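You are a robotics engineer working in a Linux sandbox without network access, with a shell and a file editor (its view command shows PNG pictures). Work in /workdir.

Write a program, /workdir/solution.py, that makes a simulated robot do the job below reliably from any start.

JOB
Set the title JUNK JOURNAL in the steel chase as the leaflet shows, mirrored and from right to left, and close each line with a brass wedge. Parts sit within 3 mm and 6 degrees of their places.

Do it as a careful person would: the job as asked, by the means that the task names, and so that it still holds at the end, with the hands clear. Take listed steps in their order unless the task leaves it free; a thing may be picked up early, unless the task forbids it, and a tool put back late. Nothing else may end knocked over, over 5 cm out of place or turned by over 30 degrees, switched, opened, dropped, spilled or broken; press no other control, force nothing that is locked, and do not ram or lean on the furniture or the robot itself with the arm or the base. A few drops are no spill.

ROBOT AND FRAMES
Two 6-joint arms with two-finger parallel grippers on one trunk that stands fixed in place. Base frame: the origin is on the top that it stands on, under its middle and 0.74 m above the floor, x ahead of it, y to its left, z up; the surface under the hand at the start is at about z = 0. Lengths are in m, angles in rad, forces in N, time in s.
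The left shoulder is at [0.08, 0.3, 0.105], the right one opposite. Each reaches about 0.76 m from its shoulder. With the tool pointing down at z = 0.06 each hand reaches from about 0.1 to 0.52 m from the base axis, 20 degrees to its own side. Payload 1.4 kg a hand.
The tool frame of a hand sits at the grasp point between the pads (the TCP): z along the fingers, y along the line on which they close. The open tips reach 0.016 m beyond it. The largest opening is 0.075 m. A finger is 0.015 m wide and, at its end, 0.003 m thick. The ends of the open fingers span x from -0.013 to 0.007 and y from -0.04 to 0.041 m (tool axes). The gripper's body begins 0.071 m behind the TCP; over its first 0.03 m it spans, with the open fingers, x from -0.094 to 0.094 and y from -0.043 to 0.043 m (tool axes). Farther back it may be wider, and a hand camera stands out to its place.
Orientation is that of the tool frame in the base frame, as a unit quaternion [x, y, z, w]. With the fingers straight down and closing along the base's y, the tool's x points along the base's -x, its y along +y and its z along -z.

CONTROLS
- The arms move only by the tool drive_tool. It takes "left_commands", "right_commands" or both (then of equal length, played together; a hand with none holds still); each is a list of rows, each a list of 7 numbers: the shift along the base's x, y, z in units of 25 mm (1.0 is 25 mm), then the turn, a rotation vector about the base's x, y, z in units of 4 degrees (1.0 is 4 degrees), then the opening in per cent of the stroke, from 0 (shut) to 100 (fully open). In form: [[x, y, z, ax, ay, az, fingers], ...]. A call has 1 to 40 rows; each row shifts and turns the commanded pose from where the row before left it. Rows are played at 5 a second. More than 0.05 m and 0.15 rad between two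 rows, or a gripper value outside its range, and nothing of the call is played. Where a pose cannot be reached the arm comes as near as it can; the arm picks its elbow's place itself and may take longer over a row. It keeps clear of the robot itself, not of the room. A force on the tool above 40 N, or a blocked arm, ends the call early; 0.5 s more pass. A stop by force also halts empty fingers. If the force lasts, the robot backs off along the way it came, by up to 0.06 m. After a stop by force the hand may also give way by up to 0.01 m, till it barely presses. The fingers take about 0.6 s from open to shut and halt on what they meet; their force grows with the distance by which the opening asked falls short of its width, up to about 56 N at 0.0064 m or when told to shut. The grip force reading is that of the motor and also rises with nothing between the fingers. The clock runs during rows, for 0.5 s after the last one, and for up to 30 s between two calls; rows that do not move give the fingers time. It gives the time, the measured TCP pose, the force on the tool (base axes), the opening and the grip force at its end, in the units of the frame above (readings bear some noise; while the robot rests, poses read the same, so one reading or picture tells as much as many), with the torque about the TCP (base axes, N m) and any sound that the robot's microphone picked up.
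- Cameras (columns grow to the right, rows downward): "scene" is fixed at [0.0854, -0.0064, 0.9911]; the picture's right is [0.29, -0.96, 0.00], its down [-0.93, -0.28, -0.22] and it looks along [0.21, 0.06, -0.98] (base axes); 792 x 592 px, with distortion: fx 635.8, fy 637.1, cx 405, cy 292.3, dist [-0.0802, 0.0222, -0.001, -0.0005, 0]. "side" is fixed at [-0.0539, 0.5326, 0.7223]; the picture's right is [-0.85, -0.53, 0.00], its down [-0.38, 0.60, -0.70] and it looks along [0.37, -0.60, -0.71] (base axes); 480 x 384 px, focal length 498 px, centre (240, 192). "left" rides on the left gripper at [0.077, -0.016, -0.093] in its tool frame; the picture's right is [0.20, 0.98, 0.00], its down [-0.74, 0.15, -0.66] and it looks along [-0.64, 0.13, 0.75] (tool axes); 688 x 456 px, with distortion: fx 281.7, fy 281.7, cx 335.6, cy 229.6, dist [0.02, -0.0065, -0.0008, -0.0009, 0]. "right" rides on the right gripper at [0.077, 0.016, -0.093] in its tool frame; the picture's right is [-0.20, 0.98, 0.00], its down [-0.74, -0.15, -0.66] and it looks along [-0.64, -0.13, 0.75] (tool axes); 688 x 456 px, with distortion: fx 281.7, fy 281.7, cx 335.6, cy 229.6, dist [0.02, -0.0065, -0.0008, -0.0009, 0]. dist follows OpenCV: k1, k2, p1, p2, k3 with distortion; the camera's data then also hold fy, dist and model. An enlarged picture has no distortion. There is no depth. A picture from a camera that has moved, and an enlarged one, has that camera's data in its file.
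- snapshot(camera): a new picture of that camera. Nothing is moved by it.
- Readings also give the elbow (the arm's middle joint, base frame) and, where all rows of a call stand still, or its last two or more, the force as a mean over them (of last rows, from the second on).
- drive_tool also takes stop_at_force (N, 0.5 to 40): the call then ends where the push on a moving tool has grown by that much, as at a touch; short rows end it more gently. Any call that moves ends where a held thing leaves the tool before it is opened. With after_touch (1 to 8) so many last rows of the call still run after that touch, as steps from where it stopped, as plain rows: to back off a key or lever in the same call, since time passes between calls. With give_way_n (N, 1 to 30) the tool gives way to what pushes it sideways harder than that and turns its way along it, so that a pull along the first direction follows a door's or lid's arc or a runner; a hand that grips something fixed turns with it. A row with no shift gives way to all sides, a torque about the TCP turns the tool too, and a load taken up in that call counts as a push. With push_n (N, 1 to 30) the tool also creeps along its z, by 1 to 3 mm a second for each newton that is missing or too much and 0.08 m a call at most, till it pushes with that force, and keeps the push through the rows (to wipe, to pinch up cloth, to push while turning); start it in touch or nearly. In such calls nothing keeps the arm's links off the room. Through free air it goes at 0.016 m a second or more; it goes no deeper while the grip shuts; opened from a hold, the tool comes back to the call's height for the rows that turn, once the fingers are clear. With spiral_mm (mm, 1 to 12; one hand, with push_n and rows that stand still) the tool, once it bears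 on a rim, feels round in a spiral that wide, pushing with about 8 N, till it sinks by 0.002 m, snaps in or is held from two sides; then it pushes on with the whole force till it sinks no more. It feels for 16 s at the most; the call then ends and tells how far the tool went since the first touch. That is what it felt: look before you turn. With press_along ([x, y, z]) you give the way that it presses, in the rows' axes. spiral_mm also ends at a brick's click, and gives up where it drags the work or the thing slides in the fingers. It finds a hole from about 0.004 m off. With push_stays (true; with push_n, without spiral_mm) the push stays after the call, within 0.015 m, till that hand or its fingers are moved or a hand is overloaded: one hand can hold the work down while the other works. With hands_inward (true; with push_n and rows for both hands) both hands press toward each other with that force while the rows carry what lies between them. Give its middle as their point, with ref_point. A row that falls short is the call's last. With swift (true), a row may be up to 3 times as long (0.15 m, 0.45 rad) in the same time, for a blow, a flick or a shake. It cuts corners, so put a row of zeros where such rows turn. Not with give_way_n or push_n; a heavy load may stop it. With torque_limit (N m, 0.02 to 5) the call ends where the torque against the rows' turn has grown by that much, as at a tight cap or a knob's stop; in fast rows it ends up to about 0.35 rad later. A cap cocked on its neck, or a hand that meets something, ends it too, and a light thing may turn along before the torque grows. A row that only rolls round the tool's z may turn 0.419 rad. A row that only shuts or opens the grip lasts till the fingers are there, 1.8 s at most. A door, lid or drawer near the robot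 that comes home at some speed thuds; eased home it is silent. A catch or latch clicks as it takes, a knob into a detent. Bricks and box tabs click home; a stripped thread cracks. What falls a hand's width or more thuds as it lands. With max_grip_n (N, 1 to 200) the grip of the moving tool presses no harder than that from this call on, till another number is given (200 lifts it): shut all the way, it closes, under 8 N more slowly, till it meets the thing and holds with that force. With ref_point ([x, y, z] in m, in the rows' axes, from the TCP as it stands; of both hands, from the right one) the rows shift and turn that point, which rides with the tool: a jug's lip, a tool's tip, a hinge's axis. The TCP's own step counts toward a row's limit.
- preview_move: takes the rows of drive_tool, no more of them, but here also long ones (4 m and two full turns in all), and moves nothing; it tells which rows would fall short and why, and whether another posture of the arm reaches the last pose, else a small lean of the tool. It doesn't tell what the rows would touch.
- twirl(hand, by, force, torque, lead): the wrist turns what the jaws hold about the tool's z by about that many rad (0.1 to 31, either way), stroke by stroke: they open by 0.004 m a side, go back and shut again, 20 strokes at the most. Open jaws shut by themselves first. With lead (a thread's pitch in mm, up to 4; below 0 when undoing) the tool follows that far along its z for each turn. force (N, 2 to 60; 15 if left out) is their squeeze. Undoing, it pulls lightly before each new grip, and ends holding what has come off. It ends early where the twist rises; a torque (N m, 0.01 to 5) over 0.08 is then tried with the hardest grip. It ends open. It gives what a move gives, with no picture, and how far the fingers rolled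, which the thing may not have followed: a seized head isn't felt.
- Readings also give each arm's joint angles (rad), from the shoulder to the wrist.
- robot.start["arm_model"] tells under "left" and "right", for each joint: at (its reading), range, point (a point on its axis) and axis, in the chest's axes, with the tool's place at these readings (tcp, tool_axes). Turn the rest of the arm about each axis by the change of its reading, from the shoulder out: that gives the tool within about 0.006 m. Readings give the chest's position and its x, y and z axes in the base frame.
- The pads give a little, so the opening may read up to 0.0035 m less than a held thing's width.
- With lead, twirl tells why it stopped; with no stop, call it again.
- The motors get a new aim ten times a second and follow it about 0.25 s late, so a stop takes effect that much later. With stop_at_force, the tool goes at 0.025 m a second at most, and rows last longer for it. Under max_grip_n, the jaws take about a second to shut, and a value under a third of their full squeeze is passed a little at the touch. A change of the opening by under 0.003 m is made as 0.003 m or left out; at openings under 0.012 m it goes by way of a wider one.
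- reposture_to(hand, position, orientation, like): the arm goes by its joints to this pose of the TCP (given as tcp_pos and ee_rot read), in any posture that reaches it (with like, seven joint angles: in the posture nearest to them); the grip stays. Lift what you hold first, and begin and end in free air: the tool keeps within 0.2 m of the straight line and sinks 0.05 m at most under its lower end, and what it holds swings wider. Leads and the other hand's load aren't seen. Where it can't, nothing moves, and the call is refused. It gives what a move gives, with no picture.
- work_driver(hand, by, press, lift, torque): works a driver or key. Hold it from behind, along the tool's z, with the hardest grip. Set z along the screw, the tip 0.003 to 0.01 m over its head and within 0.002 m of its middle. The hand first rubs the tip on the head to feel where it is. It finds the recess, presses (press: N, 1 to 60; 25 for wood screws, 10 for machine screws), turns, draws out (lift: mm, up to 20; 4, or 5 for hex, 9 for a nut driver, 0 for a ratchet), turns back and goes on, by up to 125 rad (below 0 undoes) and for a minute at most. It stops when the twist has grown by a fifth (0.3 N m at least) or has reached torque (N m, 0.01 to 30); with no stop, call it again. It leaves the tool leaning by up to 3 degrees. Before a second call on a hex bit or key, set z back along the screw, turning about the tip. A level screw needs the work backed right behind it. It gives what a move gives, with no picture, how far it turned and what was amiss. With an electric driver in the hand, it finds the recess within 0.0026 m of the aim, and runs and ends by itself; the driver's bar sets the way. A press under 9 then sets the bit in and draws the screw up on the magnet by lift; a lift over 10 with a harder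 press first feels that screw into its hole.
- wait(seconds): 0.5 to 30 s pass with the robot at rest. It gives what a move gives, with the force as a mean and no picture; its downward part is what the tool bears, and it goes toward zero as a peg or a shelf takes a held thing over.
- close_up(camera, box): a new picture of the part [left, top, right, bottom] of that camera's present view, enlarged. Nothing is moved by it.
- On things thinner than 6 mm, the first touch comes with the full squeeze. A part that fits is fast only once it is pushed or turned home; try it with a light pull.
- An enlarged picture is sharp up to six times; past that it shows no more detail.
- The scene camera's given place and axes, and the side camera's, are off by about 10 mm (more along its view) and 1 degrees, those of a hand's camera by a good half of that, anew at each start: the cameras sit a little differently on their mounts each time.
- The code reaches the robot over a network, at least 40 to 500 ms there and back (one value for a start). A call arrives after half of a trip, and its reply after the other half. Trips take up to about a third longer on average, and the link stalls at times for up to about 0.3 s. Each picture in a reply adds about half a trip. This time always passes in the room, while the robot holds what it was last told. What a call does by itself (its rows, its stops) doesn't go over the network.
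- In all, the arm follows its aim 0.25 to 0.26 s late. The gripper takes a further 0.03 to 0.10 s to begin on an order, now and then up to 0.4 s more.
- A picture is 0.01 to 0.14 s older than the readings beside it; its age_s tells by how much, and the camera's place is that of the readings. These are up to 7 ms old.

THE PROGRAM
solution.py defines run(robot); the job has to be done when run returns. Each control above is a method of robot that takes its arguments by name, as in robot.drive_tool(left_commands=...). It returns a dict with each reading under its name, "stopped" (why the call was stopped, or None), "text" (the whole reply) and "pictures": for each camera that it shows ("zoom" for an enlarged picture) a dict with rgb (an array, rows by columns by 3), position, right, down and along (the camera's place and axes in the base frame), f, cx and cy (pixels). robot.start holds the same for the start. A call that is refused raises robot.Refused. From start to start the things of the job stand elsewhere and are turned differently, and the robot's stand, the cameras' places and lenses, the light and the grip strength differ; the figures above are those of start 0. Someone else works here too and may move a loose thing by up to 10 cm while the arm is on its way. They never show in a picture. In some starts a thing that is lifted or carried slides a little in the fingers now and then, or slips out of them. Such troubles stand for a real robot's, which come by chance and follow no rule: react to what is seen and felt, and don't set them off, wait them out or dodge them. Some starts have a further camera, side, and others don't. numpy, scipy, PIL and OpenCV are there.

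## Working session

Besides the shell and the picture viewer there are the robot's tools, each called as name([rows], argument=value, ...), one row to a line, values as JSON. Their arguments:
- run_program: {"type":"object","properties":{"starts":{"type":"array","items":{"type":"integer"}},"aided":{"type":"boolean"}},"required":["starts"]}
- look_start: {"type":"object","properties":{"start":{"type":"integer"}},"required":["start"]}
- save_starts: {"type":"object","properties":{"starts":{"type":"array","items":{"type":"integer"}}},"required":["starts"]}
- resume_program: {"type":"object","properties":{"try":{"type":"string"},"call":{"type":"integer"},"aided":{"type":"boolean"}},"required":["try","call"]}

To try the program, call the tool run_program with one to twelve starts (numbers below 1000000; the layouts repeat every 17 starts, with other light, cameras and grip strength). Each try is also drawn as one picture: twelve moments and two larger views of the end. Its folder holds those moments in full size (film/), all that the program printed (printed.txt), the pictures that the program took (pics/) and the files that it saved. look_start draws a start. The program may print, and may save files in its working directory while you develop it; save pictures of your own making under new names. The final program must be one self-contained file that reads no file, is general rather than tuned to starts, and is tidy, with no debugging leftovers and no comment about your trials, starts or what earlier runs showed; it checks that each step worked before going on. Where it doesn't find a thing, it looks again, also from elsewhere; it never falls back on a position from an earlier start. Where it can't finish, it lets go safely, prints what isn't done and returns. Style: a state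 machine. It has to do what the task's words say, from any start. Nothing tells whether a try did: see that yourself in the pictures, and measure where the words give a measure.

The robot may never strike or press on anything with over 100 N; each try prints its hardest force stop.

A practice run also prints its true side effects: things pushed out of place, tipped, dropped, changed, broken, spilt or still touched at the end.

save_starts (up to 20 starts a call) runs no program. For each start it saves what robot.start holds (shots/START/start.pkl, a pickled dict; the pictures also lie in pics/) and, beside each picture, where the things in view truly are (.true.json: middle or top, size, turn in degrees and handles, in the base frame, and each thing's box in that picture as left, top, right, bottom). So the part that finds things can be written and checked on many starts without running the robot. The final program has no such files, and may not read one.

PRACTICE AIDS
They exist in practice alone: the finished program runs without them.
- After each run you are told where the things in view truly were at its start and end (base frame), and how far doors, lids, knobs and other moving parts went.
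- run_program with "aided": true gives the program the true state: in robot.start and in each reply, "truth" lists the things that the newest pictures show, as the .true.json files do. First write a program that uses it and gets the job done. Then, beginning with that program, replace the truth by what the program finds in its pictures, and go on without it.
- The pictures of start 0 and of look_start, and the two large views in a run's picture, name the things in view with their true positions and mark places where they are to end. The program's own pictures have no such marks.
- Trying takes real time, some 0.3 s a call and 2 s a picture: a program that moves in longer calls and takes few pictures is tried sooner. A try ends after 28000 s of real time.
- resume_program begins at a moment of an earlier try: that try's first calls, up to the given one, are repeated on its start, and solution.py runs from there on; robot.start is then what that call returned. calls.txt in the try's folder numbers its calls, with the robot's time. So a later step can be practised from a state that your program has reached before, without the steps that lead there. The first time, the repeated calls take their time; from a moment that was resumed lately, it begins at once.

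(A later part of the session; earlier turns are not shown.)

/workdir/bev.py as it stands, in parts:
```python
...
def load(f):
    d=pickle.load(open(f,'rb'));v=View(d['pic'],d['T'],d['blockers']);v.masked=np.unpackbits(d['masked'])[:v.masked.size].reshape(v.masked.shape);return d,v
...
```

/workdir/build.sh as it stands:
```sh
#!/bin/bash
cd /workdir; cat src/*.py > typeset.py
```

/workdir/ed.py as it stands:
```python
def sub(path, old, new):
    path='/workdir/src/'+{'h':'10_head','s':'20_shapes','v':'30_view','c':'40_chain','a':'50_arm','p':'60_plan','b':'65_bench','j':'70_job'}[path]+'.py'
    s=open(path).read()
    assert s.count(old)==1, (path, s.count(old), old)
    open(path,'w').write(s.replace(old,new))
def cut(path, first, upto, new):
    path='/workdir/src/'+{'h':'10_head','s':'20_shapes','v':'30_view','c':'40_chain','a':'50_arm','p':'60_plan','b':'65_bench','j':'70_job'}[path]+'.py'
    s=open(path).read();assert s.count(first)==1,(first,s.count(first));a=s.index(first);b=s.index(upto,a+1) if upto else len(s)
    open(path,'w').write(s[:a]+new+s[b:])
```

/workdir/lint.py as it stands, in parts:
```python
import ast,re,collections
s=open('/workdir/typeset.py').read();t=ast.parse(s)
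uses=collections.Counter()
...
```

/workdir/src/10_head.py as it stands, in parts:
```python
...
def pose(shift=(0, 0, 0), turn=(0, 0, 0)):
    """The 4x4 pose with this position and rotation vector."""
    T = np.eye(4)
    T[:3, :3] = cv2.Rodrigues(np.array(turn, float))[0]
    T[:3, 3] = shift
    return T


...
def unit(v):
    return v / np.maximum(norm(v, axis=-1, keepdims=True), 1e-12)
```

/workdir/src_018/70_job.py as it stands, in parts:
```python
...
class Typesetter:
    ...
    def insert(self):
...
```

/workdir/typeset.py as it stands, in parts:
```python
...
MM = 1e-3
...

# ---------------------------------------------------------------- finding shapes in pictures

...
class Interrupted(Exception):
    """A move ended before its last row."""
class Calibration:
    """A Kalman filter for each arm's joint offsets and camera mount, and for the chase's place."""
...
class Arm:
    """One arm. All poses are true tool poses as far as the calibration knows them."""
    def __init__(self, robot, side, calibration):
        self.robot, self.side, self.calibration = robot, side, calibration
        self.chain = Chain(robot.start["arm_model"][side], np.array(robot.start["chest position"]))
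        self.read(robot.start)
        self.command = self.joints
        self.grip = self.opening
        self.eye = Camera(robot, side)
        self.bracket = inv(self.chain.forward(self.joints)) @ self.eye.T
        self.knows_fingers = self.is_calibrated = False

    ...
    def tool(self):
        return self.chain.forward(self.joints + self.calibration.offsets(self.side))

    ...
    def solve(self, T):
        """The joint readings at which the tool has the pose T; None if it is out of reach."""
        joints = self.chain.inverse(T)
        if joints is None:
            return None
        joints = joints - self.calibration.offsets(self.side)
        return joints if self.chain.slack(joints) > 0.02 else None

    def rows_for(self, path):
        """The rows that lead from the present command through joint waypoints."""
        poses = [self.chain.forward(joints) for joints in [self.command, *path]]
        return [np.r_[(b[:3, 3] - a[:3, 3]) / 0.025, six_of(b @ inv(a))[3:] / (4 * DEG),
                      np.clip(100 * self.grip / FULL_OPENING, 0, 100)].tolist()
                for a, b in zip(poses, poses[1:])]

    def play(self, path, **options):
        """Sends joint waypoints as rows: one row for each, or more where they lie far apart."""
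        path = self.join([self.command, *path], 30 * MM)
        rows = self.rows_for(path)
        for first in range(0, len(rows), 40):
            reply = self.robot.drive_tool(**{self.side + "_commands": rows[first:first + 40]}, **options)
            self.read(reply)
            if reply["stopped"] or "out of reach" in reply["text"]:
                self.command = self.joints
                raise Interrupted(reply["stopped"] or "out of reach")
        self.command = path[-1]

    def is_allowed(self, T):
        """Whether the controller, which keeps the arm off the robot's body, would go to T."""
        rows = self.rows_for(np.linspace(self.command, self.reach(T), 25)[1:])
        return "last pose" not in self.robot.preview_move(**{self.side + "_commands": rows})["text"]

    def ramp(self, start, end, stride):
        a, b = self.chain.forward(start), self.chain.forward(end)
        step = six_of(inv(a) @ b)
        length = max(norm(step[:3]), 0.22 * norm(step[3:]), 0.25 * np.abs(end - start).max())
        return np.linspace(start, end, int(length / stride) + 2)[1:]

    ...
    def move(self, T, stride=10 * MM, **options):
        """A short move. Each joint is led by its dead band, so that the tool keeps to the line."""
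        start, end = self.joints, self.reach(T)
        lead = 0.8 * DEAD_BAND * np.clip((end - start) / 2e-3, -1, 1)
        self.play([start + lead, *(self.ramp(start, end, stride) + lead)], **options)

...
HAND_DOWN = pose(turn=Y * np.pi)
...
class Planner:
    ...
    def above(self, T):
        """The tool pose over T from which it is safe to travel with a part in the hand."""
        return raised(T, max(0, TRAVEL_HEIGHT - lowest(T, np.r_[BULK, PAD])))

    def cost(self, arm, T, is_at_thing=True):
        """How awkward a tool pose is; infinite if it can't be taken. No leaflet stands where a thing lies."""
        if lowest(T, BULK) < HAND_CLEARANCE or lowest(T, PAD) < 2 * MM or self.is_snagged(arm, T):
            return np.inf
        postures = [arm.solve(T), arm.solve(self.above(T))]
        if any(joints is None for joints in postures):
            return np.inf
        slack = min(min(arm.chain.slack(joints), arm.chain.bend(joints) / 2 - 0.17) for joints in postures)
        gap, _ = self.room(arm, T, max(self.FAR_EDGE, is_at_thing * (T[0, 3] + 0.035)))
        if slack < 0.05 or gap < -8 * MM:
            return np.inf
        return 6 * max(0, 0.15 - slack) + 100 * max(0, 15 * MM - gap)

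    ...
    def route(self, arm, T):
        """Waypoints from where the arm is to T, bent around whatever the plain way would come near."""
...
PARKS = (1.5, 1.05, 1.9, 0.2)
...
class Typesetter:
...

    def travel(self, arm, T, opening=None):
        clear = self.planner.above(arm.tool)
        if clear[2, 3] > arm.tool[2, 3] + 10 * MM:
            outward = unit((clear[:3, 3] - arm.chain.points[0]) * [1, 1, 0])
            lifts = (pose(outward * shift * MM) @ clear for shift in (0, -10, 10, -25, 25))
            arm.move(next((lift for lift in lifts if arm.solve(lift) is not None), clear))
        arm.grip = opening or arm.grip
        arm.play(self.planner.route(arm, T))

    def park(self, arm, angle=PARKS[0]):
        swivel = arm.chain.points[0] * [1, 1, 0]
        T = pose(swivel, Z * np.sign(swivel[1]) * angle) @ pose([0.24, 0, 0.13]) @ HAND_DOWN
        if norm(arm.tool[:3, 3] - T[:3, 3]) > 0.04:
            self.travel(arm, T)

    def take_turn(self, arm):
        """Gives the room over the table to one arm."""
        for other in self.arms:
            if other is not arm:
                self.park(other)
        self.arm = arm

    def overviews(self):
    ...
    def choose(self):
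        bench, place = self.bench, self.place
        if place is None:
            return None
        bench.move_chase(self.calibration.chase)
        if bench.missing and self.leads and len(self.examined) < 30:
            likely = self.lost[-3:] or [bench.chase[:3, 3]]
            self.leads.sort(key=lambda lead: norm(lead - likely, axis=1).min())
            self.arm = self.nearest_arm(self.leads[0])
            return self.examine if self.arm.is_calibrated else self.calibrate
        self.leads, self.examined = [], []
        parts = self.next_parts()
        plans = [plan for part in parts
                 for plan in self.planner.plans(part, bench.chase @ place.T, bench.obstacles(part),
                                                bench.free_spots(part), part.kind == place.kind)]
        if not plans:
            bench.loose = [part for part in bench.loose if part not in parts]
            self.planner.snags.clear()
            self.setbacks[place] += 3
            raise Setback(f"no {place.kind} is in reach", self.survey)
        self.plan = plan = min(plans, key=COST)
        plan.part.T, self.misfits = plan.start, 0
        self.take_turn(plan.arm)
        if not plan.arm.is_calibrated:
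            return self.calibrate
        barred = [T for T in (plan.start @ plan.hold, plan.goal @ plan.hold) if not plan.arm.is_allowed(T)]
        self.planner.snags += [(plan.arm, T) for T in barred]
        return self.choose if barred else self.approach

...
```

resume_program(try="026_start140", call=159, aided=true)

```text
start 140: the program ran to its end; ended at 321 s after 0 calls; force stops 0; side effects: ty k0 is still touched; picture: runs/029_start140/film.png
truly, at the start (base frame, m): type chase middle [0.39, -0.335, 0.008], turned -99.0 degrees; letter j block middle [0.249, -0.427, 0.012], turned 143.0 degrees; letter u block middle [0.239, -0.165, 0.012], turned -177.0 degrees; letter n block middle [0.156, -0.481, 0.012], turned -109.0 degrees; letter k block middle [0.218, -0.474, 0.012], turned -54.0 degrees; brass wedge middle [0.402, -0.568, 0.011], turned -148.0 degrees; letter j block middle [0.098, -0.142, 0.012], turned 95.0 degrees; letter o block middle [0.24, -0.38, 0.012], turned 45.0 degrees; letter u block middle [0.442, -0.085, 0.012], turned -111.0 degrees; letter r block middle [0.495, -0.208, 0.012], turned -8.0 degrees; letter n block middle [0.455, -0.505, 0.012], turned -39.0 degrees; letter a block middle [0.274, -0.577, 0.012], turned -99.0 degrees; letter l block middle [0.319, -0.191, 0.012], turned -115.0 degrees; brass wedge middle [0.382, -0.477, 0.011], turned -104.0 degrees; ticket rack middle [0.377, 0.23, 0.023], turned -90.0 degrees; keeper bar middle [0.48, 0.23, 0.011], turned -88.0 degrees
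truly, at the end (base frame, m): type chase middle [0.39, -0.335, 0.008], turned -99.0 degrees; letter j block middle [0.413, -0.378, 0.019], turned -99.0 degrees; letter u block middle [0.416, -0.36, 0.019], turned -99.0 degrees; letter n block middle [0.419, -0.34, 0.019], turned 81.0 degrees; letter k block middle [0.249, -0.326, 0.055], turned 89.0 degrees; brass wedge middle [0.402, -0.568, 0.011], turned -148.0 degrees; letter j block middle [0.098, -0.142, 0.012], turned 95.0 degrees; letter o block middle [0.24, -0.38, 0.012], turned 45.0 degrees; letter u block middle [0.442, -0.085, 0.012], turned -111.0 degrees; letter r block middle [0.495, -0.208, 0.012], turned -8.0 degrees; letter n block middle [0.455, -0.505, 0.012], turned -39.0 degrees; letter a block middle [0.274, -0.577, 0.012], turned -99.0 degrees; letter l block middle [0.319, -0.191, 0.012], turned -115.0 degrees; brass wedge middle [0.382, -0.477, 0.011], turned -104.0 degrees; orange ticket pack middle [0.257, 0.341, 0.007], turned -83.0 degrees; purple ticket pack middle [0.257, 0.045, 0.007], turned -87.0 degrees
time: 320.6
left_tcp_pos: [0.0755, 0.5392, 0.1291]
left_ee_rot: [-0.683, 0.731, -0.002, -0.001]
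left_force: [0.5, -0.1, -0.2]
left_wrist_torque: [-0.01, 0.01, 0.01]
left_opening: 0.075
left_grasp_force: 0.1
left_joint angles: [-1.506, 0.047, 0.0, 1.761, 1.337, 1.569, -0.002]
left_elbow: [0.0621, 0.332, 0.3691]
right_tcp_pos: [0.2462, -0.3142, 0.0668]
right_ee_rot: [-0.039, 0.943, -0.293, 0.153]
right_force: [0.7, -0.1, 1.2]
right_wrist_torque: [0.0, -0.02, -0.01]
right_opening: 0.0196
right_grasp_force: 54.8
right_joint angles: [0.44, -0.271, 0.0, 2.391, 0.953, 2.241, 0.333]
right_elbow: [0.0141, -0.321, 0.3594]
right hand out of reach, approached as far as the arm can: row 1 (row 1: the arm would meet the robot's body; short by 0.003 m and 0.087 rad)
right joints allow a turn about the tool's z of: [1.745, 0.0]
chest position: [-0.0, 0.0001, 0.1049]
chest axes: [[1.0, 0.0, 0.0], [0.0, 1.0, 0.0], [0.0, 0.0, 1.0]]
```

```bash
cd /workdir && cat > solution.py <<'E'
import sys,pickle;sys.path.insert(0,'/workdir')
from typeset import *
def run(robot):
    st=pickle.load(open('/workdir/shots/4/start.pkl','rb'))
    for k in ('arm_model','pictures'):
        if k not in robot.start or k=='pictures': robot.start[k]=robot.start.get(k) if k!='pictures' and k in robot.start else st[k]
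    a=Arm(robot,'right',Calibration());np.set_printoptions(precision=3,suppress=True)
    q0=a.joints;q1=np.array([0.44,-0.271,2.391,0.953,2.241,0.333]);print(q0, a.chain.low,a.chain.high)
    def pv(stops,n):
        path=[q for u,v in zip(stops,stops[1:]) for q in np.linspace(u,v,n+1)[1:]]
        r=robot.preview_move(right_commands=a.rows_for(path));print([k for k in r if k!='text'],'\n',r['text'][:700],'\n')
    far=q1+(q1-q0)*.15
    pv([q0,far],15);pv([q0,far,q0],15);pv([q0,(q0+q1)/2],5)
    for j in range(6):
      for s in (-.15,.15):
        q=q1.copy();q[j]+=s;path=list(np.linspace(q0,q,15)[1:]);t=robot.preview_move(right_commands=a.rows_for(path))['text'];print(j,s,'last pose' in t,t[:110].replace('\n',' '))
E
ls shots/4
```

```text
pics
start.pkl
```

resume_program(try="026_start140", call=156, aided=true)

```text
start 140: the program ran to its end; ended at 316 s after 15 calls; force stops 0; side effects: ty k0 is still touched; picture: runs/030_start140/film.png
truly, at the start (base frame, m): type chase middle [0.39, -0.335, 0.008], turned -99.0 degrees; letter j block middle [0.249, -0.427, 0.012], turned 143.0 degrees; letter u block middle [0.239, -0.165, 0.012], turned -177.0 degrees; letter n block middle [0.156, -0.481, 0.012], turned -109.0 degrees; letter k block middle [0.218, -0.474, 0.012], turned -54.0 degrees; brass wedge middle [0.402, -0.568, 0.011], turned -148.0 degrees; letter j block middle [0.098, -0.142, 0.012], turned 95.0 degrees; letter o block middle [0.24, -0.38, 0.012], turned 45.0 degrees; letter u block middle [0.442, -0.085, 0.012], turned -111.0 degrees; letter r block middle [0.495, -0.208, 0.012], turned -8.0 degrees; letter n block middle [0.455, -0.505, 0.012], turned -39.0 degrees; letter a block middle [0.274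, -0.577, 0.012], turned -99.0 degrees; letter l block middle [0.319, -0.191, 0.012], turned -115.0 degrees; brass wedge middle [0.382, -0.477, 0.011], turned -104.0 degrees; ticket rack middle [0.377, 0.23, 0.023], turned -90.0 degrees; keeper bar middle [0.48, 0.23, 0.011], turned -88.0 degrees
truly, at the end (base frame, m): type chase middle [0.39, -0.335, 0.008], turned -99.0 degrees; letter j block middle [0.413, -0.378, 0.019], turned -99.0 degrees; letter u block middle [0.416, -0.36, 0.019], turned -99.0 degrees; letter n block middle [0.419, -0.34, 0.019], turned 81.0 degrees; letter k block middle [0.352, -0.376, 0.052], turned -5.0 degrees; brass wedge middle [0.402, -0.568, 0.011], turned -148.0 degrees; letter j block middle [0.098, -0.142, 0.012], turned 95.0 degrees; letter o block middle [0.24, -0.38, 0.012], turned 45.0 degrees; letter u block middle [0.442, -0.085, 0.012], turned -111.0 degrees; letter r block middle [0.495, -0.208, 0.012], turned -8.0 degrees; letter n block middle [0.455, -0.505, 0.012], turned -39.0 degrees; letter a block middle [0.274, -0.577, 0.012], turned -99.0 degrees; letter l block middle [0.319, -0.191, 0.012], turned -115.0 degrees; brass wedge middle [0.382, -0.477, 0.011], turned -104.0 degrees; orange ticket pack middle [0.257, 0.341, 0.007], turned -83.0 degrees; leaflet middle [0.64, -0.352, 0.133], turned -91.0 degrees
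[ 0.025 -0.264  2.43   0.579  2.284  1.752] [-2.583 -1.536  0.035 -1.536  0.035 -2.059] [3.019 2.059 3.054 1.536 3.107 2.059]
['stopped', 'right hand would fall short', 'truth', 'pictures'] 
 right hand would fall short: row 15 (row 15: the arm would meet the robot's body; short by 0.004 m and 0.105 rad; no clear posture reaches the last pose from here; it does with the tool turned by [-0.209, 0.07, -0.122] rad about the base axes) 

['stopped', 'right hand would fall short', 'truth', 'pictures'] 
 right hand would fall short: row 15 (row 15: the arm would meet the robot's body; short by 0.004 m and 0.105 rad; another posture of the arm reaches the last pose) 

['stopped', 'every row is in reach', 'truth', 'pictures'] 
 every row is in reach 

0 -0.15 False every row is in reach
0 0.15 False every row is in reach
1 -0.15 False every row is in reach
1 0.15 False every row is in reach
2 -0.15 False every row is in reach
2 0.15 True right hand would fall short: row 13, 14 (row 13: the arm would meet the robot's body; short by 0.007 m and 0.1
3 -0.15 False every row is in reach
3 0.15 True right hand would fall short: row 14 (row 14: the arm would meet the robot's body; short by 0.006 m and 0.122 r
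4 -0.15 False every row is in reach
4 0.15 False every row is in reach
5 -0.15 False every row is in reach
5 0.15 False every row is in reach
```

```bash
cd /workdir && cat > e1.py <<'E'
from ed import *
cut('a','    def is_allowed(self, T):','    def ramp(','''    def may_follow(self, path):
        """Whether the controller, which keeps the arm off the robot's body, would follow joint waypoints."""
        rows = self.rows_for(path[::-(len(path) // 40 + 1)][::-1])
        return "fall short" not in self.robot.preview_move(**{self.side + "_commands": rows})["text"]

    def may_visit(self, *poses):
        """Whether the tool can go to these poses in turn, with some room to move at each."""
        stops = [self.solve(T) for T in poses]
        if any(joints is None for joints in stops):
            return False
        stops = [joints + margin for joints in stops for margin in (-0.03, 0.03)]
        return self.may_follow([*np.linspace(self.command, stops[0], 25)[1:], *stops[1:]])

''')
cut('j','    def travel(self','    def take_turn','''    def travel(self, arm, T, opening=None):
        """Lifts the hand clear and takes it to T, if need be by way of a pose in front of the shoulder."""
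        planner = self.planner
        clear = planner.above(arm.tool)
        if clear[2, 3] > arm.tool[2, 3] + 10 * MM:
            outward = unit((clear[:3, 3] - arm.chain.points[0]) * [1, 1, 0])
            lifts = (pose(outward * shift * MM) @ clear for shift in (0, 10, -10, 25, -25, 45))
            arm.move(next(filter(arm.may_visit, lifts), clear))
        if not arm.may_follow(planner.route(arm, T)):
            arm.play(planner.route(arm, planner.stance(arm, 0)))
            if not arm.may_follow(planner.route(arm, T)):
                planner.snags.append((arm, T))
                raise Interrupted("the robot's body is in the way")
        arm.grip = opening or arm.grip
        arm.play(planner.route(arm, T))

    def park(self, arm, angle=PARKS[0]):
        T = self.planner.stance(arm, angle)
        if norm(arm.tool[:3, 3] - T[:3, 3]) > 0.04:
            self.travel(arm, T)

''')
sub('p','''    def cost(self, arm, T''','''    def stance(self, arm, angle):
        """An easy pose of the hand, with the arm swung outward by an angle."""
        swivel = arm.chain.points[0] * [1, 1, 0]
        return pose(swivel, Z * np.sign(swivel[1]) * angle) @ pose([0.24, 0, 0.13]) @ HAND_DOWN

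    def cost(self, arm, T''')
sub('j','''        barred = [T for T in (plan.start @ plan.hold, plan.goal @ plan.hold) if not plan.arm.is_allowed(T)]
''','''        barred = [T for T in (plan.start @ plan.hold, plan.goal @ plan.hold)
                  if not plan.arm.may_visit(self.planner.above(T), T)]
''')
sub('a','''            if reply["stopped"] or "out of reach" in reply["text"]:
                self.command = self.joints
                raise Interrupted(reply["stopped"] or "out of reach")''','''            if reply["stopped"] or "out of reach" in reply["text"]:
                self.command = self.joints
                raise Interrupted(reply["stopped"] or "the arm fell short")''')
E
python e1.py && ./build.sh && python lint.py; d=runs/027_start149; grep -nE "PRINT|INSPECTED|STOPPED" $d/log.txt | cut -c1-250;  n=$(grep -n "doesn't sit" $d/log.txt | head -1 | cut -d: -f1); sed -n "$((n-110)),$((n+12))p" $d/log.txt | grep -E "==|seat [A-Z]|chase|PRINT|PLAN|LOOSE" | tail -70| cut -c1-150
```

```text
unused arg outline eye
undefined set()
242: 306.8 STOPPED stopped in row 10 (right hand): the held thing left the tool; the commanded pose is now the measured one
243: 306.8 PRINT carry: stopped in row 10 (right hand): the held thing left the tool; the commanded pose is now the measured one
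280: 334.4 INSPECTED J[ 0.4 -0.3 -0.3] U[ 0.6  0.1 -0.2] N[ 0.9 -0.1  0. ] K[ 0.6 -0.6  0.4]
502: 595.2 INSPECTED J[ 0.4 -0.3 -0.3] U[ 0.6  0.1 -0. ] N[ 0.8 -0.   0.1] K[ 0.9 -0.6  0.2] W[-0.6 -0.4  0.1] J[ 0.5  0.4 -0.1] O[-0.6  0.   0.7]
642: 747.5 INSPECTED J[ 0.4 -0.3 -0. ] U[ 0.6  0.  -0. ] N[ 0.8 -0.1  0.1] K[ 0.9 -0.6  0.2] W[-0.5 -0.4  0.1] J[ 0.4  0.2 -0.5] O[-0.3 -0.1 -0.6] U[-0.1 -0.2  0.4] R[-0.6 -0.3  0.1]
737: 815.4 PRINT inspect: a part doesn't sit in its place
806: 900.9 PRINT lower: the part doesn't enter the slot
942:1000.1 INSPECTED J[ 0.5 -0.3 -0.3] U[ 0.7 -0.  -0.4] N[ 0.9 -0.1  0. ] K[ 1.  -0.6  0.2] W[-0.7 -0.5  0.1] J[ 0.5  0.2 -0.2] O[ 0.6 -0.1  0.4] U[ 0.8 -0.2 -0.1] R[ 1.2 -0.3 -0.1] N[ 1.2 -0.3 -0.1] A[ 0.4 -0.  -0.2] L[-1.1  0.2  0.7]
1096:1162.0 INSPECTED J[ 0.4 -0.3 -0.2] U[ 0.7 -0.  -0.1] N[ 0.8 -0.1  0. ] K[ 0.9 -0.6  0.3] W[-0.8 -0.5  0.2] J[ 0.5  0.1 -0.3] O[ 0.5 -0.1 -0.1] U[ 0.7 -0.2 -0. ] R[ 1.1 -0.3 -0.1] N[ 1.2 -0.3 -0.1] A[ 0.4 -0.  -0.2] L[-0.6  0.2  0.3] W[-0.4  0.6 
1099:1171.3 PRINT Both lines are set and wedged.
 747.5    seat R [-0.7 -0.2  0.3] 0.82/1.00
 747.5 == choose 9 right cpu 111 call 367
 747.5 PLAN N right cost 0.1 final from [ 283.9 -328.1    0.     0.     0.    39.7] hold [  3.3   0.  -27.1   0.  -10.    0. ] open 41
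 747.5 == approach 9 right cpu 111 call 369
 755.3 == grasp 9 right cpu 113 call 371
 765.4 == carry 9 right cpu 113 call 375
 771.7 chase True [389.3  -8.    0.2  -0.1  -0.4   0.7] ekf [390.1  -8.1   0.6] off [-8.9  4.5 -5.8 20.9 14.1  0.3]
 771.7 == line_up 9 right cpu 113 call 379
 778.6 == lower 9 right cpu 114 call 381
 784.2 == release 9 right cpu 114 call 383
 788.4    seat J [-1.  -0.6  1.1] 0.83/0.53
 788.4    seat U [-0.3 -0.2 -0.1] 0.67/0.61
 788.4    seat N [ 0.4 -0.4 -0. ] 0.76/0.63
 788.4    seat K [ 0.9 -0.9  0.5] 0.82/0.77
 788.4    seat J [-1.8  0.7  2.8] 0.88/0.60
 788.4    seat O [-1.8  0.3  1.2] 0.87/0.68
 788.4    seat U [-1.1  0.2  0.9] 0.80/0.66
 788.4    seat R [-1.2  0.  -0. ] 0.86/0.69
 788.4    seat N [-2.6  0.1  0.4] 0.78/1.00
 788.4 == inspect 10 right cpu 115 call 386
 796.7 chase True [390.8  -8.3  -0.2   0.1   0.4   0.6] ekf [390.2  -8.2   0.7] off [-8.6  3.4 -4.7 20.4 14.3 -0.9]
 796.7    seat J [ 0.7 -0.5  0.1] 0.87/0.75
 796.7    seat U [ 0.8 -0.1 -0.3] 0.69/0.91
 796.7    seat N [ 1.  -0.2  0. ] 0.68/0.91
 796.7    seat K [ 1.1 -0.7  0.2] 0.80/0.77
 796.7    seat W [-0.7 -0.4  0.2] 0.91/0.70
 796.7    seat J [ 0.7  0.2 -0.1] 0.91/0.79
 796.7    seat O [ 0.1 -0.2 -0.1] 0.88/0.78
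 796.7    seat U [ 0.1 -0.3  0.2] 0.87/1.00
 796.7    seat R [-0.5 -0.4  0.3] 0.89/1.00
 796.7    seat N [-2.6 -0.4  0.5] 0.86/1.00
 802.3 chase True [390.9  -8.2   0.7   0.3  -0.7   1. ] ekf [390.1  -8.4   0.7] off [-9.   4.  -4.7 20.9 13.8 -0.7]
 802.3    seat J [-2.2 -0.1 -1.3] 0.88/0.74
 802.3    seat U [-1.4  0.2 -0.2] 0.75/0.60
 802.3    seat N [-0.6  0.1 -0.4] 0.84/0.62
 802.3    seat K [ 0.  -0.3  0.2] 0.87/0.78
 802.3    seat W None 0.63/0.65
 802.3    seat J [-3.5  1.1 -0.9] 0.87/0.73
 802.3    seat O [-3.   0.7 -0.7] 0.81/0.76
 802.3    seat U [-2.3  0.6 -0.1] 0.77/0.69
 802.3    seat R [-2.3  0.3  0.1] 0.77/0.76
 802.3    seat N [-3.9  0.3 -0.2] 0.82/0.91
 808.2 chase True [390.5  -9.   -0.6  -0.2   0.3   0.6] ekf [390.2  -8.4   0.7] off [-8.8  3.6 -4.8 20.7 13.7 -0.6]
 808.2    seat J [ 0.4 -1.1 -0.5] 0.91/0.65
 808.2    seat U [ 0.6 -0.7 -1.1] 0.79/0.70
 808.2    seat N [ 0.9 -1.   0.7] 0.82/0.79
 808.2    seat K [ 1.1 -1.5  0.3] 0.83/0.89
 808.2    seat W [-0.3 -1.5 -0. ] 0.81/0.86
 808.2    seat J [ 0.3 -0.5 -1.1] 0.91/0.72
 808.2    seat O [-0.3 -1.  -0.6] 0.86/0.69
 808.2    seat U [-0.1 -1.1  0.3] 0.81/0.77
 808.2    seat R [-0.6 -1.2  0.3] 0.83/0.70
 808.2    seat N [-2.6 -1.2  0.6] 0.95/0.89
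 815.4 chase True [391.3  -7.7   0.5  -0.3   0.3   0.8] ekf [390.5  -8.2   0.7] off [-8.5  3.5 -3.9 19.6 13.7  0.4]
 815.4    seat J [ 0.5 -0.1  0.3] 0.88/0.77
 815.4    seat U [ 0.7  0.1 -0.1] 0.75/0.86
 815.4    seat N [0.8 0.  0. ] 0.78/0.81
 815.4    seat K [ 0.8 -0.5  0.3] 0.81/0.80
 815.4    seat W [-0.8 -0.4  0.2] 0.80/0.74
 815.4    seat J [0.8 0.2 0.7] 0.96/0.41
 815.4    seat O [-0.2 -0.   0.5] 0.82/0.84
 815.4    seat U [-0.1 -0.1  0.2] 0.89/0.84
 815.4    seat R [-0.7 -0.2  0.3] 0.88/0.77
 815.4    seat N [-3.  -0.2  0.4] 0.85/1.00
 815.4 PRINT inspect: a part doesn't sit in its place
 815.4 == choose 9 right cpu 119 call 400
 815.4 PLAN N right cost 0.1 final from [377.1 -38.8   8.   -0.   -0.    1.1] hold [  3.3   0.  -27.1   0.  -10.    0. ] open 41
 815.4 == approach 9 right cpu 119 call 402
 824.6 chase True [390.8  -9.    0.2  -0.1  -0.2   0.5] ekf [390.4  -8.2   0.7] off [-8.2  3.6 -3.9 19.6 13.4  0.5]
 824.6 == grasp 9 right cpu 119 call 405
```

```bash
cd /workdir && cp runs/025_start130/solution.py solution_hook.py && cat solution_hook.py && cp solution_hook.py solution.py
```

```text
import sys; sys.path.insert(0,'/workdir')
import wrap, hook
def run(robot): wrap.run(robot,hook.make(int(abs(robot.start['left_tcp_pos'][0]*1e4+robot.start['right_tcp_pos'][1]*1e6)),3))
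```

run_program(starts=[133,135,152,153,154,155,156,157], aided=true)

```text
start 133: the program ran to its end; ended at 528 s after 370 calls; force stops 0; side effects: none; picture: runs/031_start133/film.png
truly, at the start (base frame, m): type chase middle [0.38, -0.331, 0.008], turned -87.0 degrees; letter j block middle [0.239, -0.5, 0.012], turned 6.0 degrees; letter u block middle [0.488, -0.342, 0.012], turned -178.0 degrees; letter n block middle [0.346, -0.557, 0.012], turned 82.0 degrees; letter k block middle [0.215, -0.158, 0.012], turned -174.0 degrees; brass wedge middle [0.277, -0.54, 0.011], turned -29.0 degrees; letter j block middle [0.496, -0.237, 0.012], turned 137.0 degrees; letter o block middle [0.46, -0.126, 0.012], turned -3.0 degrees; letter u block middle [0.106, -0.12, 0.012], turned -124.0 degrees; letter r block middle [0.245, -0.232, 0.012], turned 81.0 degrees; letter n block middle [0.155, -0.481, 0.012], turned -80.0 degrees; letter a block middle [0.262, -0.356, 0.012], turned 68.0 degrees; letter l block middle [0.196, -0.057, 0.012], turned -157.0 degrees; brass wedge middle [0.22, -0.439, 0.011], turned -179.0 degrees; ticket rack middle [0.377, 0.23, 0.023], turned -90.0 degrees; keeper bar middle [0.48, 0.23, 0.011], turned -88.0 degrees
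truly, at the end (base frame, m): type chase middle [0.38, -0.331, 0.008], turned -87.0 degrees; letter j block middle [0.239, -0.5, 0.012], turned 6.0 degrees; letter u block middle [0.488, -0.342, 0.012], turned -178.0 degrees; letter n block middle [0.409, -0.329, 0.019], turned -87.0 degrees; letter k block middle [0.405, -0.303, 0.023], turned -92.0 degrees; brass wedge middle [0.277, -0.54, 0.011], turned -29.0 degrees; letter j block middle [0.412, -0.368, 0.019], turned -87.0 degrees; letter o block middle [0.46, -0.126, 0.012], turned -3.0 degrees; letter u block middle [0.411, -0.35, 0.019], turned -87.0 degrees; letter r block middle [0.245, -0.232, 0.012], turned 81.0 degrees; letter n block middle [0.155, -0.481, 0.012], turned -80.0 degrees; letter a block middle [0.262, -0.356, 0.012], turned 68.0 degrees; letter l block middle [0.196, -0.057, 0.012], turned -157.0 degrees; brass wedge middle [0.22, -0.439, 0.011], turned -179.0 degrees; orange ticket pack middle [0.257, 0.341, 0.007], turned -83.0 degrees; marbled section middle [0.05, -0.824, 0.013], turned -89.0 degrees
test drop over K
line_up: test drop
grasp: the fingers don't come down beside K
choose: no K is in reach
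grasp: the fingers don't come down beside K
choose: no K is in reach
grasp: the fingers don't come down beside K
choose: no K is in reach
Not set: K of JUNK, W of JUNK, J of JOURNAL, O of JOURNAL, U of JOURNAL, R of JOURNAL, N of JOURNAL, A of JOURNAL, L of JOURNAL, W of JOURNAL
robot time 528 cpu 120 pics 195 calls 370

start 135: the program ran to its end; ended at 1342 s after 897 calls; force stops 0; side effects: none; picture: runs/031_start135/film.png
truly, at the start (base frame, m): type chase middle [0.394, -0.02, 0.008], turned -96.0 degrees; letter j block middle [0.389, -0.263, 0.012], turned 162.0 degrees; letter u block middle [0.233, 0.096, 0.012], turned -98.0 degrees; letter n block middle [0.35, -0.229, 0.012], turned 1.0 degrees; letter k block middle [0.247, 0.003, 0.012], turned 161.0 degrees; brass wedge middle [0.291, -0.138, 0.011], turned 36.0 degrees; letter j block middle [0.347, 0.148, 0.012], turned -47.0 degrees; letter o block middle [0.266, -0.073, 0.012], turned -161.0 degrees; letter u block middle [0.49, 0.206, 0.012], turned 60.0 degrees; letter r block middle [0.355, 0.284, 0.012], turned 17.0 degrees; letter n block middle [0.307, -0.291, 0.012], turned -158.0 degrees; letter a block middle [0.504, -0.069, 0.012], turned 52.0 degrees; letter l block middle [0.222, 0.055, 0.012], turned -77.0 degrees; brass wedge middle [0.247, -0.205, 0.011], turned 12.0 degrees; purple ticket pack middle [0.257, 0.345, 0.007], turned -87.0 degrees; green ticket pack middle [0.257, 0.419, 0.007], turned -94.0 degrees
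truly, at the end (base frame, m): type chase middle [0.394, -0.02, 0.008], turned -96.0 degrees; letter j block middle [0.419, -0.062, 0.019], turned -96.0 degrees; letter u block middle [0.421, -0.044, 0.019], turned -96.0 degrees; letter n block middle [0.365, -0.007, 0.019], turned 84.0 degrees; letter k block middle [0.426, -0.002, 0.019], turned -96.0 degrees; brass wedge middle [0.371, 0.055, 0.018], turned 85.0 degrees; letter j block middle [0.356, -0.087, 0.019], turned -96.0 degrees; letter o block middle [0.358, -0.068, 0.019], turned -96.0 degrees; letter u block middle [0.36, -0.046, 0.019], turned -96.0 degrees; letter r block middle [0.363, -0.027, 0.019], turned -96.0 degrees; letter n block middle [0.423, -0.024, 0.019], turned -96.0 degrees; letter a block middle [0.368, 0.016, 0.019], turned -96.0 degrees; letter l block middle [0.37, 0.037, 0.019], turned -96.0 degrees; brass wedge middle [0.427, 0.017, 0.018], turned 84.0 degrees; marbled section middle [0.05, -0.524, 0.013], turned -89.0 degrees; music section middle [0.05, -0.612, 0.013], turned -89.0 degrees
test drop over N
line_up: test drop
approach: W isn't where it was seen
test drop over W
line_up: test drop
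test drop over R
line_up: test drop
Both lines are set and wedged.
robot time 1342 cpu 268 pics 432 calls 897

start 152: the program ran to its end; ended at 1777 s after 888 calls; force stops 0; side effects: none; picture: runs/031_start152/film.png
truly, at the start (base frame, m): type chase middle [0.394, -0.02, 0.008], turned -96.0 degrees; letter j block middle [0.389, -0.263, 0.012], turned 162.0 degrees; letter u block middle [0.233, 0.096, 0.012], turned -98.0 degrees; letter n block middle [0.35, -0.229, 0.012], turned 1.0 degrees; letter k block middle [0.247, 0.003, 0.012], turned 161.0 degrees; brass wedge middle [0.291, -0.138, 0.011], turned 36.0 degrees; letter j block middle [0.347, 0.148, 0.012], turned -47.0 degrees; letter o block middle [0.266, -0.073, 0.012], turned -161.0 degrees; letter u block middle [0.49, 0.206, 0.012], turned 60.0 degrees; letter r block middle [0.355, 0.284, 0.012], turned 17.0 degrees; letter n block middle [0.307, -0.291, 0.012], turned -158.0 degrees; letter a block middle [0.504, -0.069, 0.012], turned 52.0 degrees; letter l block middle [0.222, 0.055, 0.012], turned -77.0 degrees; brass wedge middle [0.247, -0.205, 0.011], turned 12.0 degrees; purple ticket pack middle [0.257, 0.345, 0.007], turned -87.0 degrees; green ticket pack middle [0.257, 0.419, 0.007], turned -94.0 degrees
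truly, at the end (base frame, m): type chase middle [0.394, -0.02, 0.008], turned -96.0 degrees; letter j block middle [0.419, -0.062, 0.019], turned -96.0 degrees; letter u block middle [0.421, -0.044, 0.019], turned -96.0 degrees; letter n block middle [0.35, -0.229, 0.012], turned 1.0 degrees; letter k block middle [0.425, -0.002, 0.019], turned -96.0 degrees; brass wedge middle [0.224, -0.124, 0.011], turned -179.0 degrees; letter j block middle [0.347, 0.148, 0.012], turned -47.0 degrees; letter o block middle [0.266, -0.073, 0.012], turned -161.0 degrees; letter u block middle [0.49, 0.206, 0.012], turned 60.0 degrees; letter r block middle [0.355, 0.284, 0.012], turned 17.0 degrees; letter n block middle [0.423, -0.024, 0.019], turned -96.0 degrees; letter a block middle [0.504, -0.069, 0.012], turned 52.0 degrees; letter l block middle [0.222, 0.055, 0.012], turned -77.0 degrees; brass wedge middle [0.428, 0.016, 0.018], turned 84.0 degrees; marbled section middle [0.05, -0.524, 0.013], turned -89.0 degrees; music section middle [0.05, -0.612, 0.013], turned -89.0 degrees
test drop over J
line_up: test drop
test drop over U
line_up: test drop
slide_home: the part doesn't go home
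line_up: the part doesn't come in line with the slot
line_up: the part doesn't come in line with the slot
inspect: a part doesn't sit in its place
grasp: the fingers don't come down beside K
grasp: the fingers don't come down beside W
grasp: the fingers don't come down beside W
grasp: the fingers don't come down beside W
approach: W isn't where it was seen
grasp: the fingers don't come down beside W
grasp: the fingers don't come down beside J
grasp: the fingers don't come down beside J
grasp: the fingers don't come down beside J
grasp: the fingers don't come down beside J
grasp: the fingers don't come down beside J
grasp: the fingers don't come down beside J
grasp: the fingers don't come down beside J
grasp: the fingers don't come down beside J
grasp: the fingers don't come down beside J
grasp: the fingers don't come down beside J
grasp: the fingers don't come down beside J
grasp: the fingers don't come down beside J
grasp: the fingers don't come down beside J
grasp: the fingers don't come down beside J
Not set: J of JOURNAL, O of JOURNAL, U of JOURNAL, R of JOURNAL, N of JOURNAL, A of JOURNAL, L of JOURNAL, W of JOURNAL
robot time 1777 cpu 161 pics 340 calls 888

start 153: the program ran to its end; ended at 1459 s after 809 calls; force stops 0; side effects: none; picture: runs/031_start153/film.png
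truly, at the start (base frame, m): type chase middle [0.361, 0.056, 0.008], turned 1.0 degrees; letter j block middle [0.373, -0.313, 0.012], turned -57.0 degrees; letter u block middle [0.355, 0.183, 0.012], turned -147.0 degrees; letter n block middle [0.397, -0.059, 0.012], turned -43.0 degrees; letter k block middle [0.31, 0.289, 0.012], turned -47.0 degrees; brass wedge middle [0.179, -0.142, 0.011], turned 94.0 degrees; letter j block middle [0.21, 0.116, 0.012], turned 79.0 degrees; letter o block middle [0.373, -0.217, 0.012], turned 9.0 degrees; letter u block middle [0.203, -0.023, 0.012], turned 81.0 degrees; letter r block middle [0.261, 0.28, 0.012], turned 139.0 degrees; letter n block middle [0.503, 0.004, 0.012], turned 144.0 degrees; letter a block middle [0.455, -0.064, 0.012], turned 63.0 degrees; letter l block middle [0.488, -0.143, 0.012], turned 89.0 degrees; brass wedge middle [0.269, -0.196, 0.011], turned -58.0 degrees; purple ticket pack middle [0.257, 0.345, 0.007], turned -87.0 degrees; green ticket pack middle [0.257, 0.419, 0.007], turned -94.0 degrees
truly, at the end (base frame, m): type chase middle [0.361, 0.056, 0.008], turned 1.0 degrees; letter j block middle [0.4, 0.087, 0.019], turned 1.0 degrees; letter u block middle [0.391, 0.027, 0.019], turned 1.0 degrees; letter n block middle [0.36, 0.086, 0.019], turned 1.0 degrees; letter k block middle [0.338, 0.085, 0.019], turned 1.0 degrees; brass wedge middle [0.29, 0.025, 0.018], turned -179.0 degrees; letter j block middle [0.432, 0.027, 0.019], turned 1.0 degrees; letter o block middle [0.413, 0.027, 0.019], turned 1.0 degrees; letter u block middle [0.381, 0.086, 0.019], turned 1.0 degrees; letter r block middle [0.372, 0.026, 0.019], turned 1.0 degrees; letter n block middle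 [0.352, 0.026, 0.019], turned -179.0 degrees; letter a block middle [0.328, 0.025, 0.019], turned 1.0 degrees; letter l block middle [0.306, 0.025, 0.019], turned 1.0 degrees; brass wedge middle [0.32, 0.085, 0.018], turned 1.0 degrees; marbled section middle [0.05, -0.524, 0.013], turned -89.0 degrees; music section middle [0.05, -0.612, 0.013], turned -89.0 degrees
approach: U isn't where it was seen
test drop mid N
carry: test drop
test drop low A
lower: test drop
test drop over W
line_up: test drop
Both lines are set and wedged.
robot time 1459 cpu 225 pics 325 calls 809

start 154: the program ran to its end; ended at 2301 s after 1246 calls; force stops 0; side effects: none; picture: runs/031_start154/film.png
truly, at the start (base frame, m): type chase middle [0.401, 0.037, 0.008], turned 172.0 degrees; letter j block middle [0.183, 0.096, 0.012], turned -50.0 degrees; letter u block middle [0.22, 0.244, 0.012], turned 68.0 degrees; letter n block middle [0.19, -0.157, 0.012], turned -13.0 degrees; letter k block middle [0.437, 0.269, 0.012], turned 79.0 degrees; brass wedge middle [0.376, -0.217, 0.011], turned 25.0 degrees; letter j block middle [0.294, 0.174, 0.012], turned -176.0 degrees; letter o block middle [0.308, -0.159, 0.012], turned 127.0 degrees; letter u block middle [0.429, 0.176, 0.012], turned 74.0 degrees; letter r block middle [0.297, 0.267, 0.012], turned 66.0 degrees; letter n block middle [0.476, 0.166, 0.012], turned -163.0 degrees; letter a block middle [0.399, -0.147, 0.012], turned -18.0 degrees; letter l block middle [0.187, 0.012, 0.012], turned 114.0 degrees; brass wedge middle [0.286, -0.269, 0.011], turned 64.0 degrees; purple ticket pack middle [0.257, 0.395, 0.007], turned -87.0 degrees; green ticket pack middle [0.257, 0.469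, 0.007], turned -94.0 degrees
truly, at the end (base frame, m): type chase middle [0.401, 0.037, 0.008], turned 172.0 degrees; letter j block middle [0.183, 0.096, 0.012], turned -50.0 degrees; letter u block middle [0.22, 0.244, 0.012], turned 68.0 degrees; letter n block middle [0.397, 0.007, 0.019], turned -8.0 degrees; letter k block middle [0.423, 0.006, 0.027], turned 142.0 degrees; brass wedge middle [0.376, -0.217, 0.011], turned 25.0 degrees; letter j block middle [0.359, 0.013, 0.019], turned 172.0 degrees; letter o block middle [0.308, -0.159, 0.012], turned 127.0 degrees; letter u block middle [0.376, 0.01, 0.019], turned 172.0 degrees; letter r block middle [0.297, 0.267, 0.012], turned 66.0 degrees; letter n block middle [0.476, 0.166, 0.012], turned -163.0 degrees; letter a block middle [0.399, -0.147, 0.012], turned -18.0 degrees; letter l block middle [0.187, 0.012, 0.012], turned 114.0 degrees; brass wedge middle [0.286, -0.269, 0.011], turned 64.0 degrees; music section middle [0.05, -0.562, 0.013], turned -89.0 degrees; page rest middle [0.12, -0.562, 0.006], turned -90.0 degrees
test drop over K
line_up: test drop
approach: K isn't where it was seen
choose: no K is in reach
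choose: no K is in reach
choose: no K is in reach
Not set: K of JUNK, W of JUNK, J of JOURNAL, O of JOURNAL, U of JOURNAL, R of JOURNAL, N of JOURNAL, A of JOURNAL, L of JOURNAL, W of JOURNAL
robot time 2300 cpu 695 pics 669 calls 1246

start 155: the program ran to its end; ended at 1182 s after 794 calls; force stops 0; side effects: none; picture: runs/031_start155/film.png
truly, at the start (base frame, m): type chase middle [0.378, -0.223, 0.008], turned -89.0 degrees; letter j block middle [0.277, -0.26, 0.012], turned -45.0 degrees; letter u block middle [0.234, -0.176, 0.012], turned -39.0 degrees; letter n block middle [0.434, -0.491, 0.012], turned 15.0 degrees; letter k block middle [0.492, -0.256, 0.012], turned -56.0 degrees; brass wedge middle [0.259, -0.471, 0.011], turned 136.0 degrees; letter j block middle [0.148, 0.053, 0.012], turned -94.0 degrees; letter o block middle [0.335, -0.449, 0.012], turned -59.0 degrees; letter u block middle [0.204, -0.421, 0.012], turned 120.0 degrees; letter r block middle [0.155, -0.101, 0.012], turned -46.0 degrees; letter n block middle [0.476, -0.327, 0.012], turned 169.0 degrees; letter a block middle [0.451, -0.432, 0.012], turned -145.0 degrees; letter l block middle [0.473, -0.203, 0.012], turned 54.0 degrees; brass wedge middle [0.305, -0.369, 0.011], turned 24.0 degrees; ticket rack middle [0.377, 0.33, 0.023], turned -90.0 degrees; keeper bar middle [0.48, 0.33, 0.011], turned -88.0 degrees
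truly, at the end (base frame, m): type chase middle [0.378, -0.223, 0.008], turned -89.0 degrees; letter j block middle [0.349, -0.295, 0.019], turned -89.0 degrees; letter u block middle [0.408, -0.244, 0.019], turned -89.0 degrees; letter n block middle [0.408, -0.223, 0.019], turned -89.0 degrees; letter k block middle [0.407, -0.202, 0.019], turned -89.0 degrees; brass wedge middle [0.346, -0.153, 0.018], turned -88.0 degrees; letter j block middle [0.409, -0.262, 0.019], turned -89.0 degrees; letter o block middle [0.349, -0.275, 0.019], turned -89.0 degrees; letter u block middle [0.349, -0.254, 0.019], turned -89.0 degrees; letter r block middle [0.348, -0.235, 0.019], turned -89.0 degrees; letter n block middle [0.347, -0.214, 0.019], turned -89.0 degrees; letter a block middle [0.347, -0.191, 0.019], turned -89.0 degrees; letter l block middle [0.347, -0.17, 0.019], turned -89.0 degrees; brass wedge middle [0.407, -0.184, 0.018], turned 91.0 degrees; marbled section middle [0.05, -0.724, 0.013], turned -89.0 degrees; orange ticket pack middle [0.257, 0.441, 0.007], turned -83.0 degrees
test drop low N
lower: test drop
lower: the part doesn't enter the slot
lower: the part doesn't enter the slot
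set_down: something lies on the spot
set_down: something lies on the spot
set_down: something lies on the spot
set_down: something lies on the spot
set_down: something lies on the spot
set_down: something lies on the spot
test drop over K
line_up: test drop
test drop over W
line_up: test drop
test drop over J
line_up: test drop
carry: stopped in row 6 (right hand): the held thing left the tool; the commanded pose is now the measured one
lower: the part has shifted in the fingers
Both lines are set and wedged.
robot time 1182 cpu 174 pics 327 calls 794

start 156: the program ran to its end; ended at 1327 s after 767 calls; force stops 0; side effects: none; picture: runs/031_start156/film.png
truly, at the start (base frame, m): type chase middle [0.353, -0.095, 0.008], turned -91.0 degrees; letter j block middle [0.34, 0.071, 0.012], turned 49.0 degrees; letter u block middle [0.368, -0.25, 0.012], turned 128.0 degrees; letter n block middle [0.39, -0.305, 0.012], turned 42.0 degrees; letter k block middle [0.477, -0.084, 0.012], turned 111.0 degrees; brass wedge middle [0.266, -0.387, 0.011], turned 153.0 degrees; letter j block middle [0.556, 0.072, 0.012], turned 72.0 degrees; letter o block middle [0.475, -0.333, 0.012], turned 75.0 degrees; letter u block middle [0.295, 0.146, 0.012], turned -121.0 degrees; letter r block middle [0.177, -0.065, 0.012], turned -33.0 degrees; letter n block middle [0.476, -0.269, 0.012], turned -178.0 degrees; letter a block middle [0.488, -0.13, 0.012], turned -14.0 degrees; letter l block middle [0.178, -0.117, 0.012], turned 89.0 degrees; brass wedge middle [0.238, -0.164, 0.011], turned -53.0 degrees; ticket rack middle [0.377, 0.43, 0.023], turned -90.0 degrees; green ticket pack middle [0.257, 0.319, 0.007], turned -94.0 degrees
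truly, at the end (base frame, m): type chase middle [0.353, -0.095, 0.008], turned -91.0 degrees; letter j block middle [0.382, -0.135, 0.019], turned -91.0 degrees; letter u block middle [0.383, -0.117, 0.019], turned -91.0 degrees; letter n block middle [0.384, -0.096, 0.019], turned 89.0 degrees; letter k block middle [0.384, -0.075, 0.019], turned -91.0 degrees; brass wedge middle [0.325, -0.022, 0.018], turned -91.0 degrees; letter j block middle [0.321, -0.165, 0.019], turned -91.0 degrees; letter o block middle [0.322, -0.145, 0.019], turned 89.0 degrees; letter u block middle [0.323, -0.124, 0.019], turned -91.0 degrees; letter r block middle [0.323, -0.105, 0.019], turned -91.0 degrees; letter n block middle [0.324, -0.085, 0.019], turned -91.0 degrees; letter a block middle [0.324, -0.062, 0.019], turned -91.0 degrees; letter l block middle [0.324, -0.041, 0.019], turned -91.0 degrees; brass wedge middle [0.385, -0.057, 0.018], turned -91.0 degrees; marbled section middle [0.05, -0.624, 0.013], turned -89.0 degrees; moth section middle [0.19, -0.624, 0.013], turned -91.0 degrees
test drop over U
line_up: test drop
test drop over N
line_up: test drop
test drop over W
line_up: test drop
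inspect: a part doesn't sit in its place
test drop low A
lower: test drop
Both lines are set and wedged.
robot time 1327 cpu 144 pics 297 calls 767

start 157: the program ran to its end; ended at 1093 s after 676 calls; force stops 0; side effects: none; picture: runs/031_start157/film.png
truly, at the start (base frame, m): type chase middle [0.39, -0.335, 0.008], turned -99.0 degrees; letter j block middle [0.249, -0.427, 0.012], turned 143.0 degrees; letter u block middle [0.239, -0.165, 0.012], turned -177.0 degrees; letter n block middle [0.156, -0.481, 0.012], turned -109.0 degrees; letter k block middle [0.218, -0.474, 0.012], turned -54.0 degrees; brass wedge middle [0.402, -0.568, 0.011], turned -148.0 degrees; letter j block middle [0.098, -0.142, 0.012], turned 95.0 degrees; letter o block middle [0.24, -0.38, 0.012], turned 45.0 degrees; letter u block middle [0.442, -0.085, 0.012], turned -111.0 degrees; letter r block middle [0.495, -0.208, 0.012], turned -8.0 degrees; letter n block middle [0.455, -0.505, 0.012], turned -39.0 degrees; letter a block middle [0.274, -0.577, 0.012], turned -99.0 degrees; letter l block middle [0.319, -0.191, 0.012], turned -115.0 degrees; brass wedge middle [0.382, -0.477, 0.011], turned -104.0 degrees; ticket rack middle [0.377, 0.23, 0.023], turned -90.0 degrees; keeper bar middle [0.48, 0.23, 0.011], turned -88.0 degrees
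truly, at the end (base frame, m): type chase middle [0.39, -0.335, 0.008], turned -99.0 degrees; letter j block middle [0.413, -0.378, 0.019], turned -99.0 degrees; letter u block middle [0.416, -0.361, 0.019], turned -99.0 degrees; letter n block middle [0.419, -0.34, 0.019], turned 81.0 degrees; letter k block middle [0.423, -0.319, 0.019], turned -99.0 degrees; brass wedge middle [0.371, -0.261, 0.018], turned 80.0 degrees; letter j block middle [0.349, -0.4, 0.019], turned -99.0 degrees; letter o block middle [0.352, -0.381, 0.019], turned 81.0 degrees; letter u block middle [0.355, -0.359, 0.019], turned -99.0 degrees; letter r block middle [0.358, -0.341, 0.019], turned -99.0 degrees; letter n block middle [0.361, -0.321, 0.019], turned -99.0 degrees; letter a block middle [0.365, -0.298, 0.019], turned -99.0 degrees; letter l block middle [0.369, -0.277, 0.019], turned -99.0 degrees; brass wedge middle [0.425, -0.302, 0.018], turned -99.0 degrees; marbled section middle [0.05, -0.824, 0.013], turned -89.0 degrees; moth section middle [0.19, -0.824, 0.013], turned -91.0 degrees
test drop over J
line_up: test drop
lower: the part doesn't enter the slot
test drop over N
line_up: test drop
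test drop mid A
carry: test drop
test drop over W
line_up: test drop
Both lines are set and wedged.
robot time 1093 cpu 155 pics 266 calls 676
```

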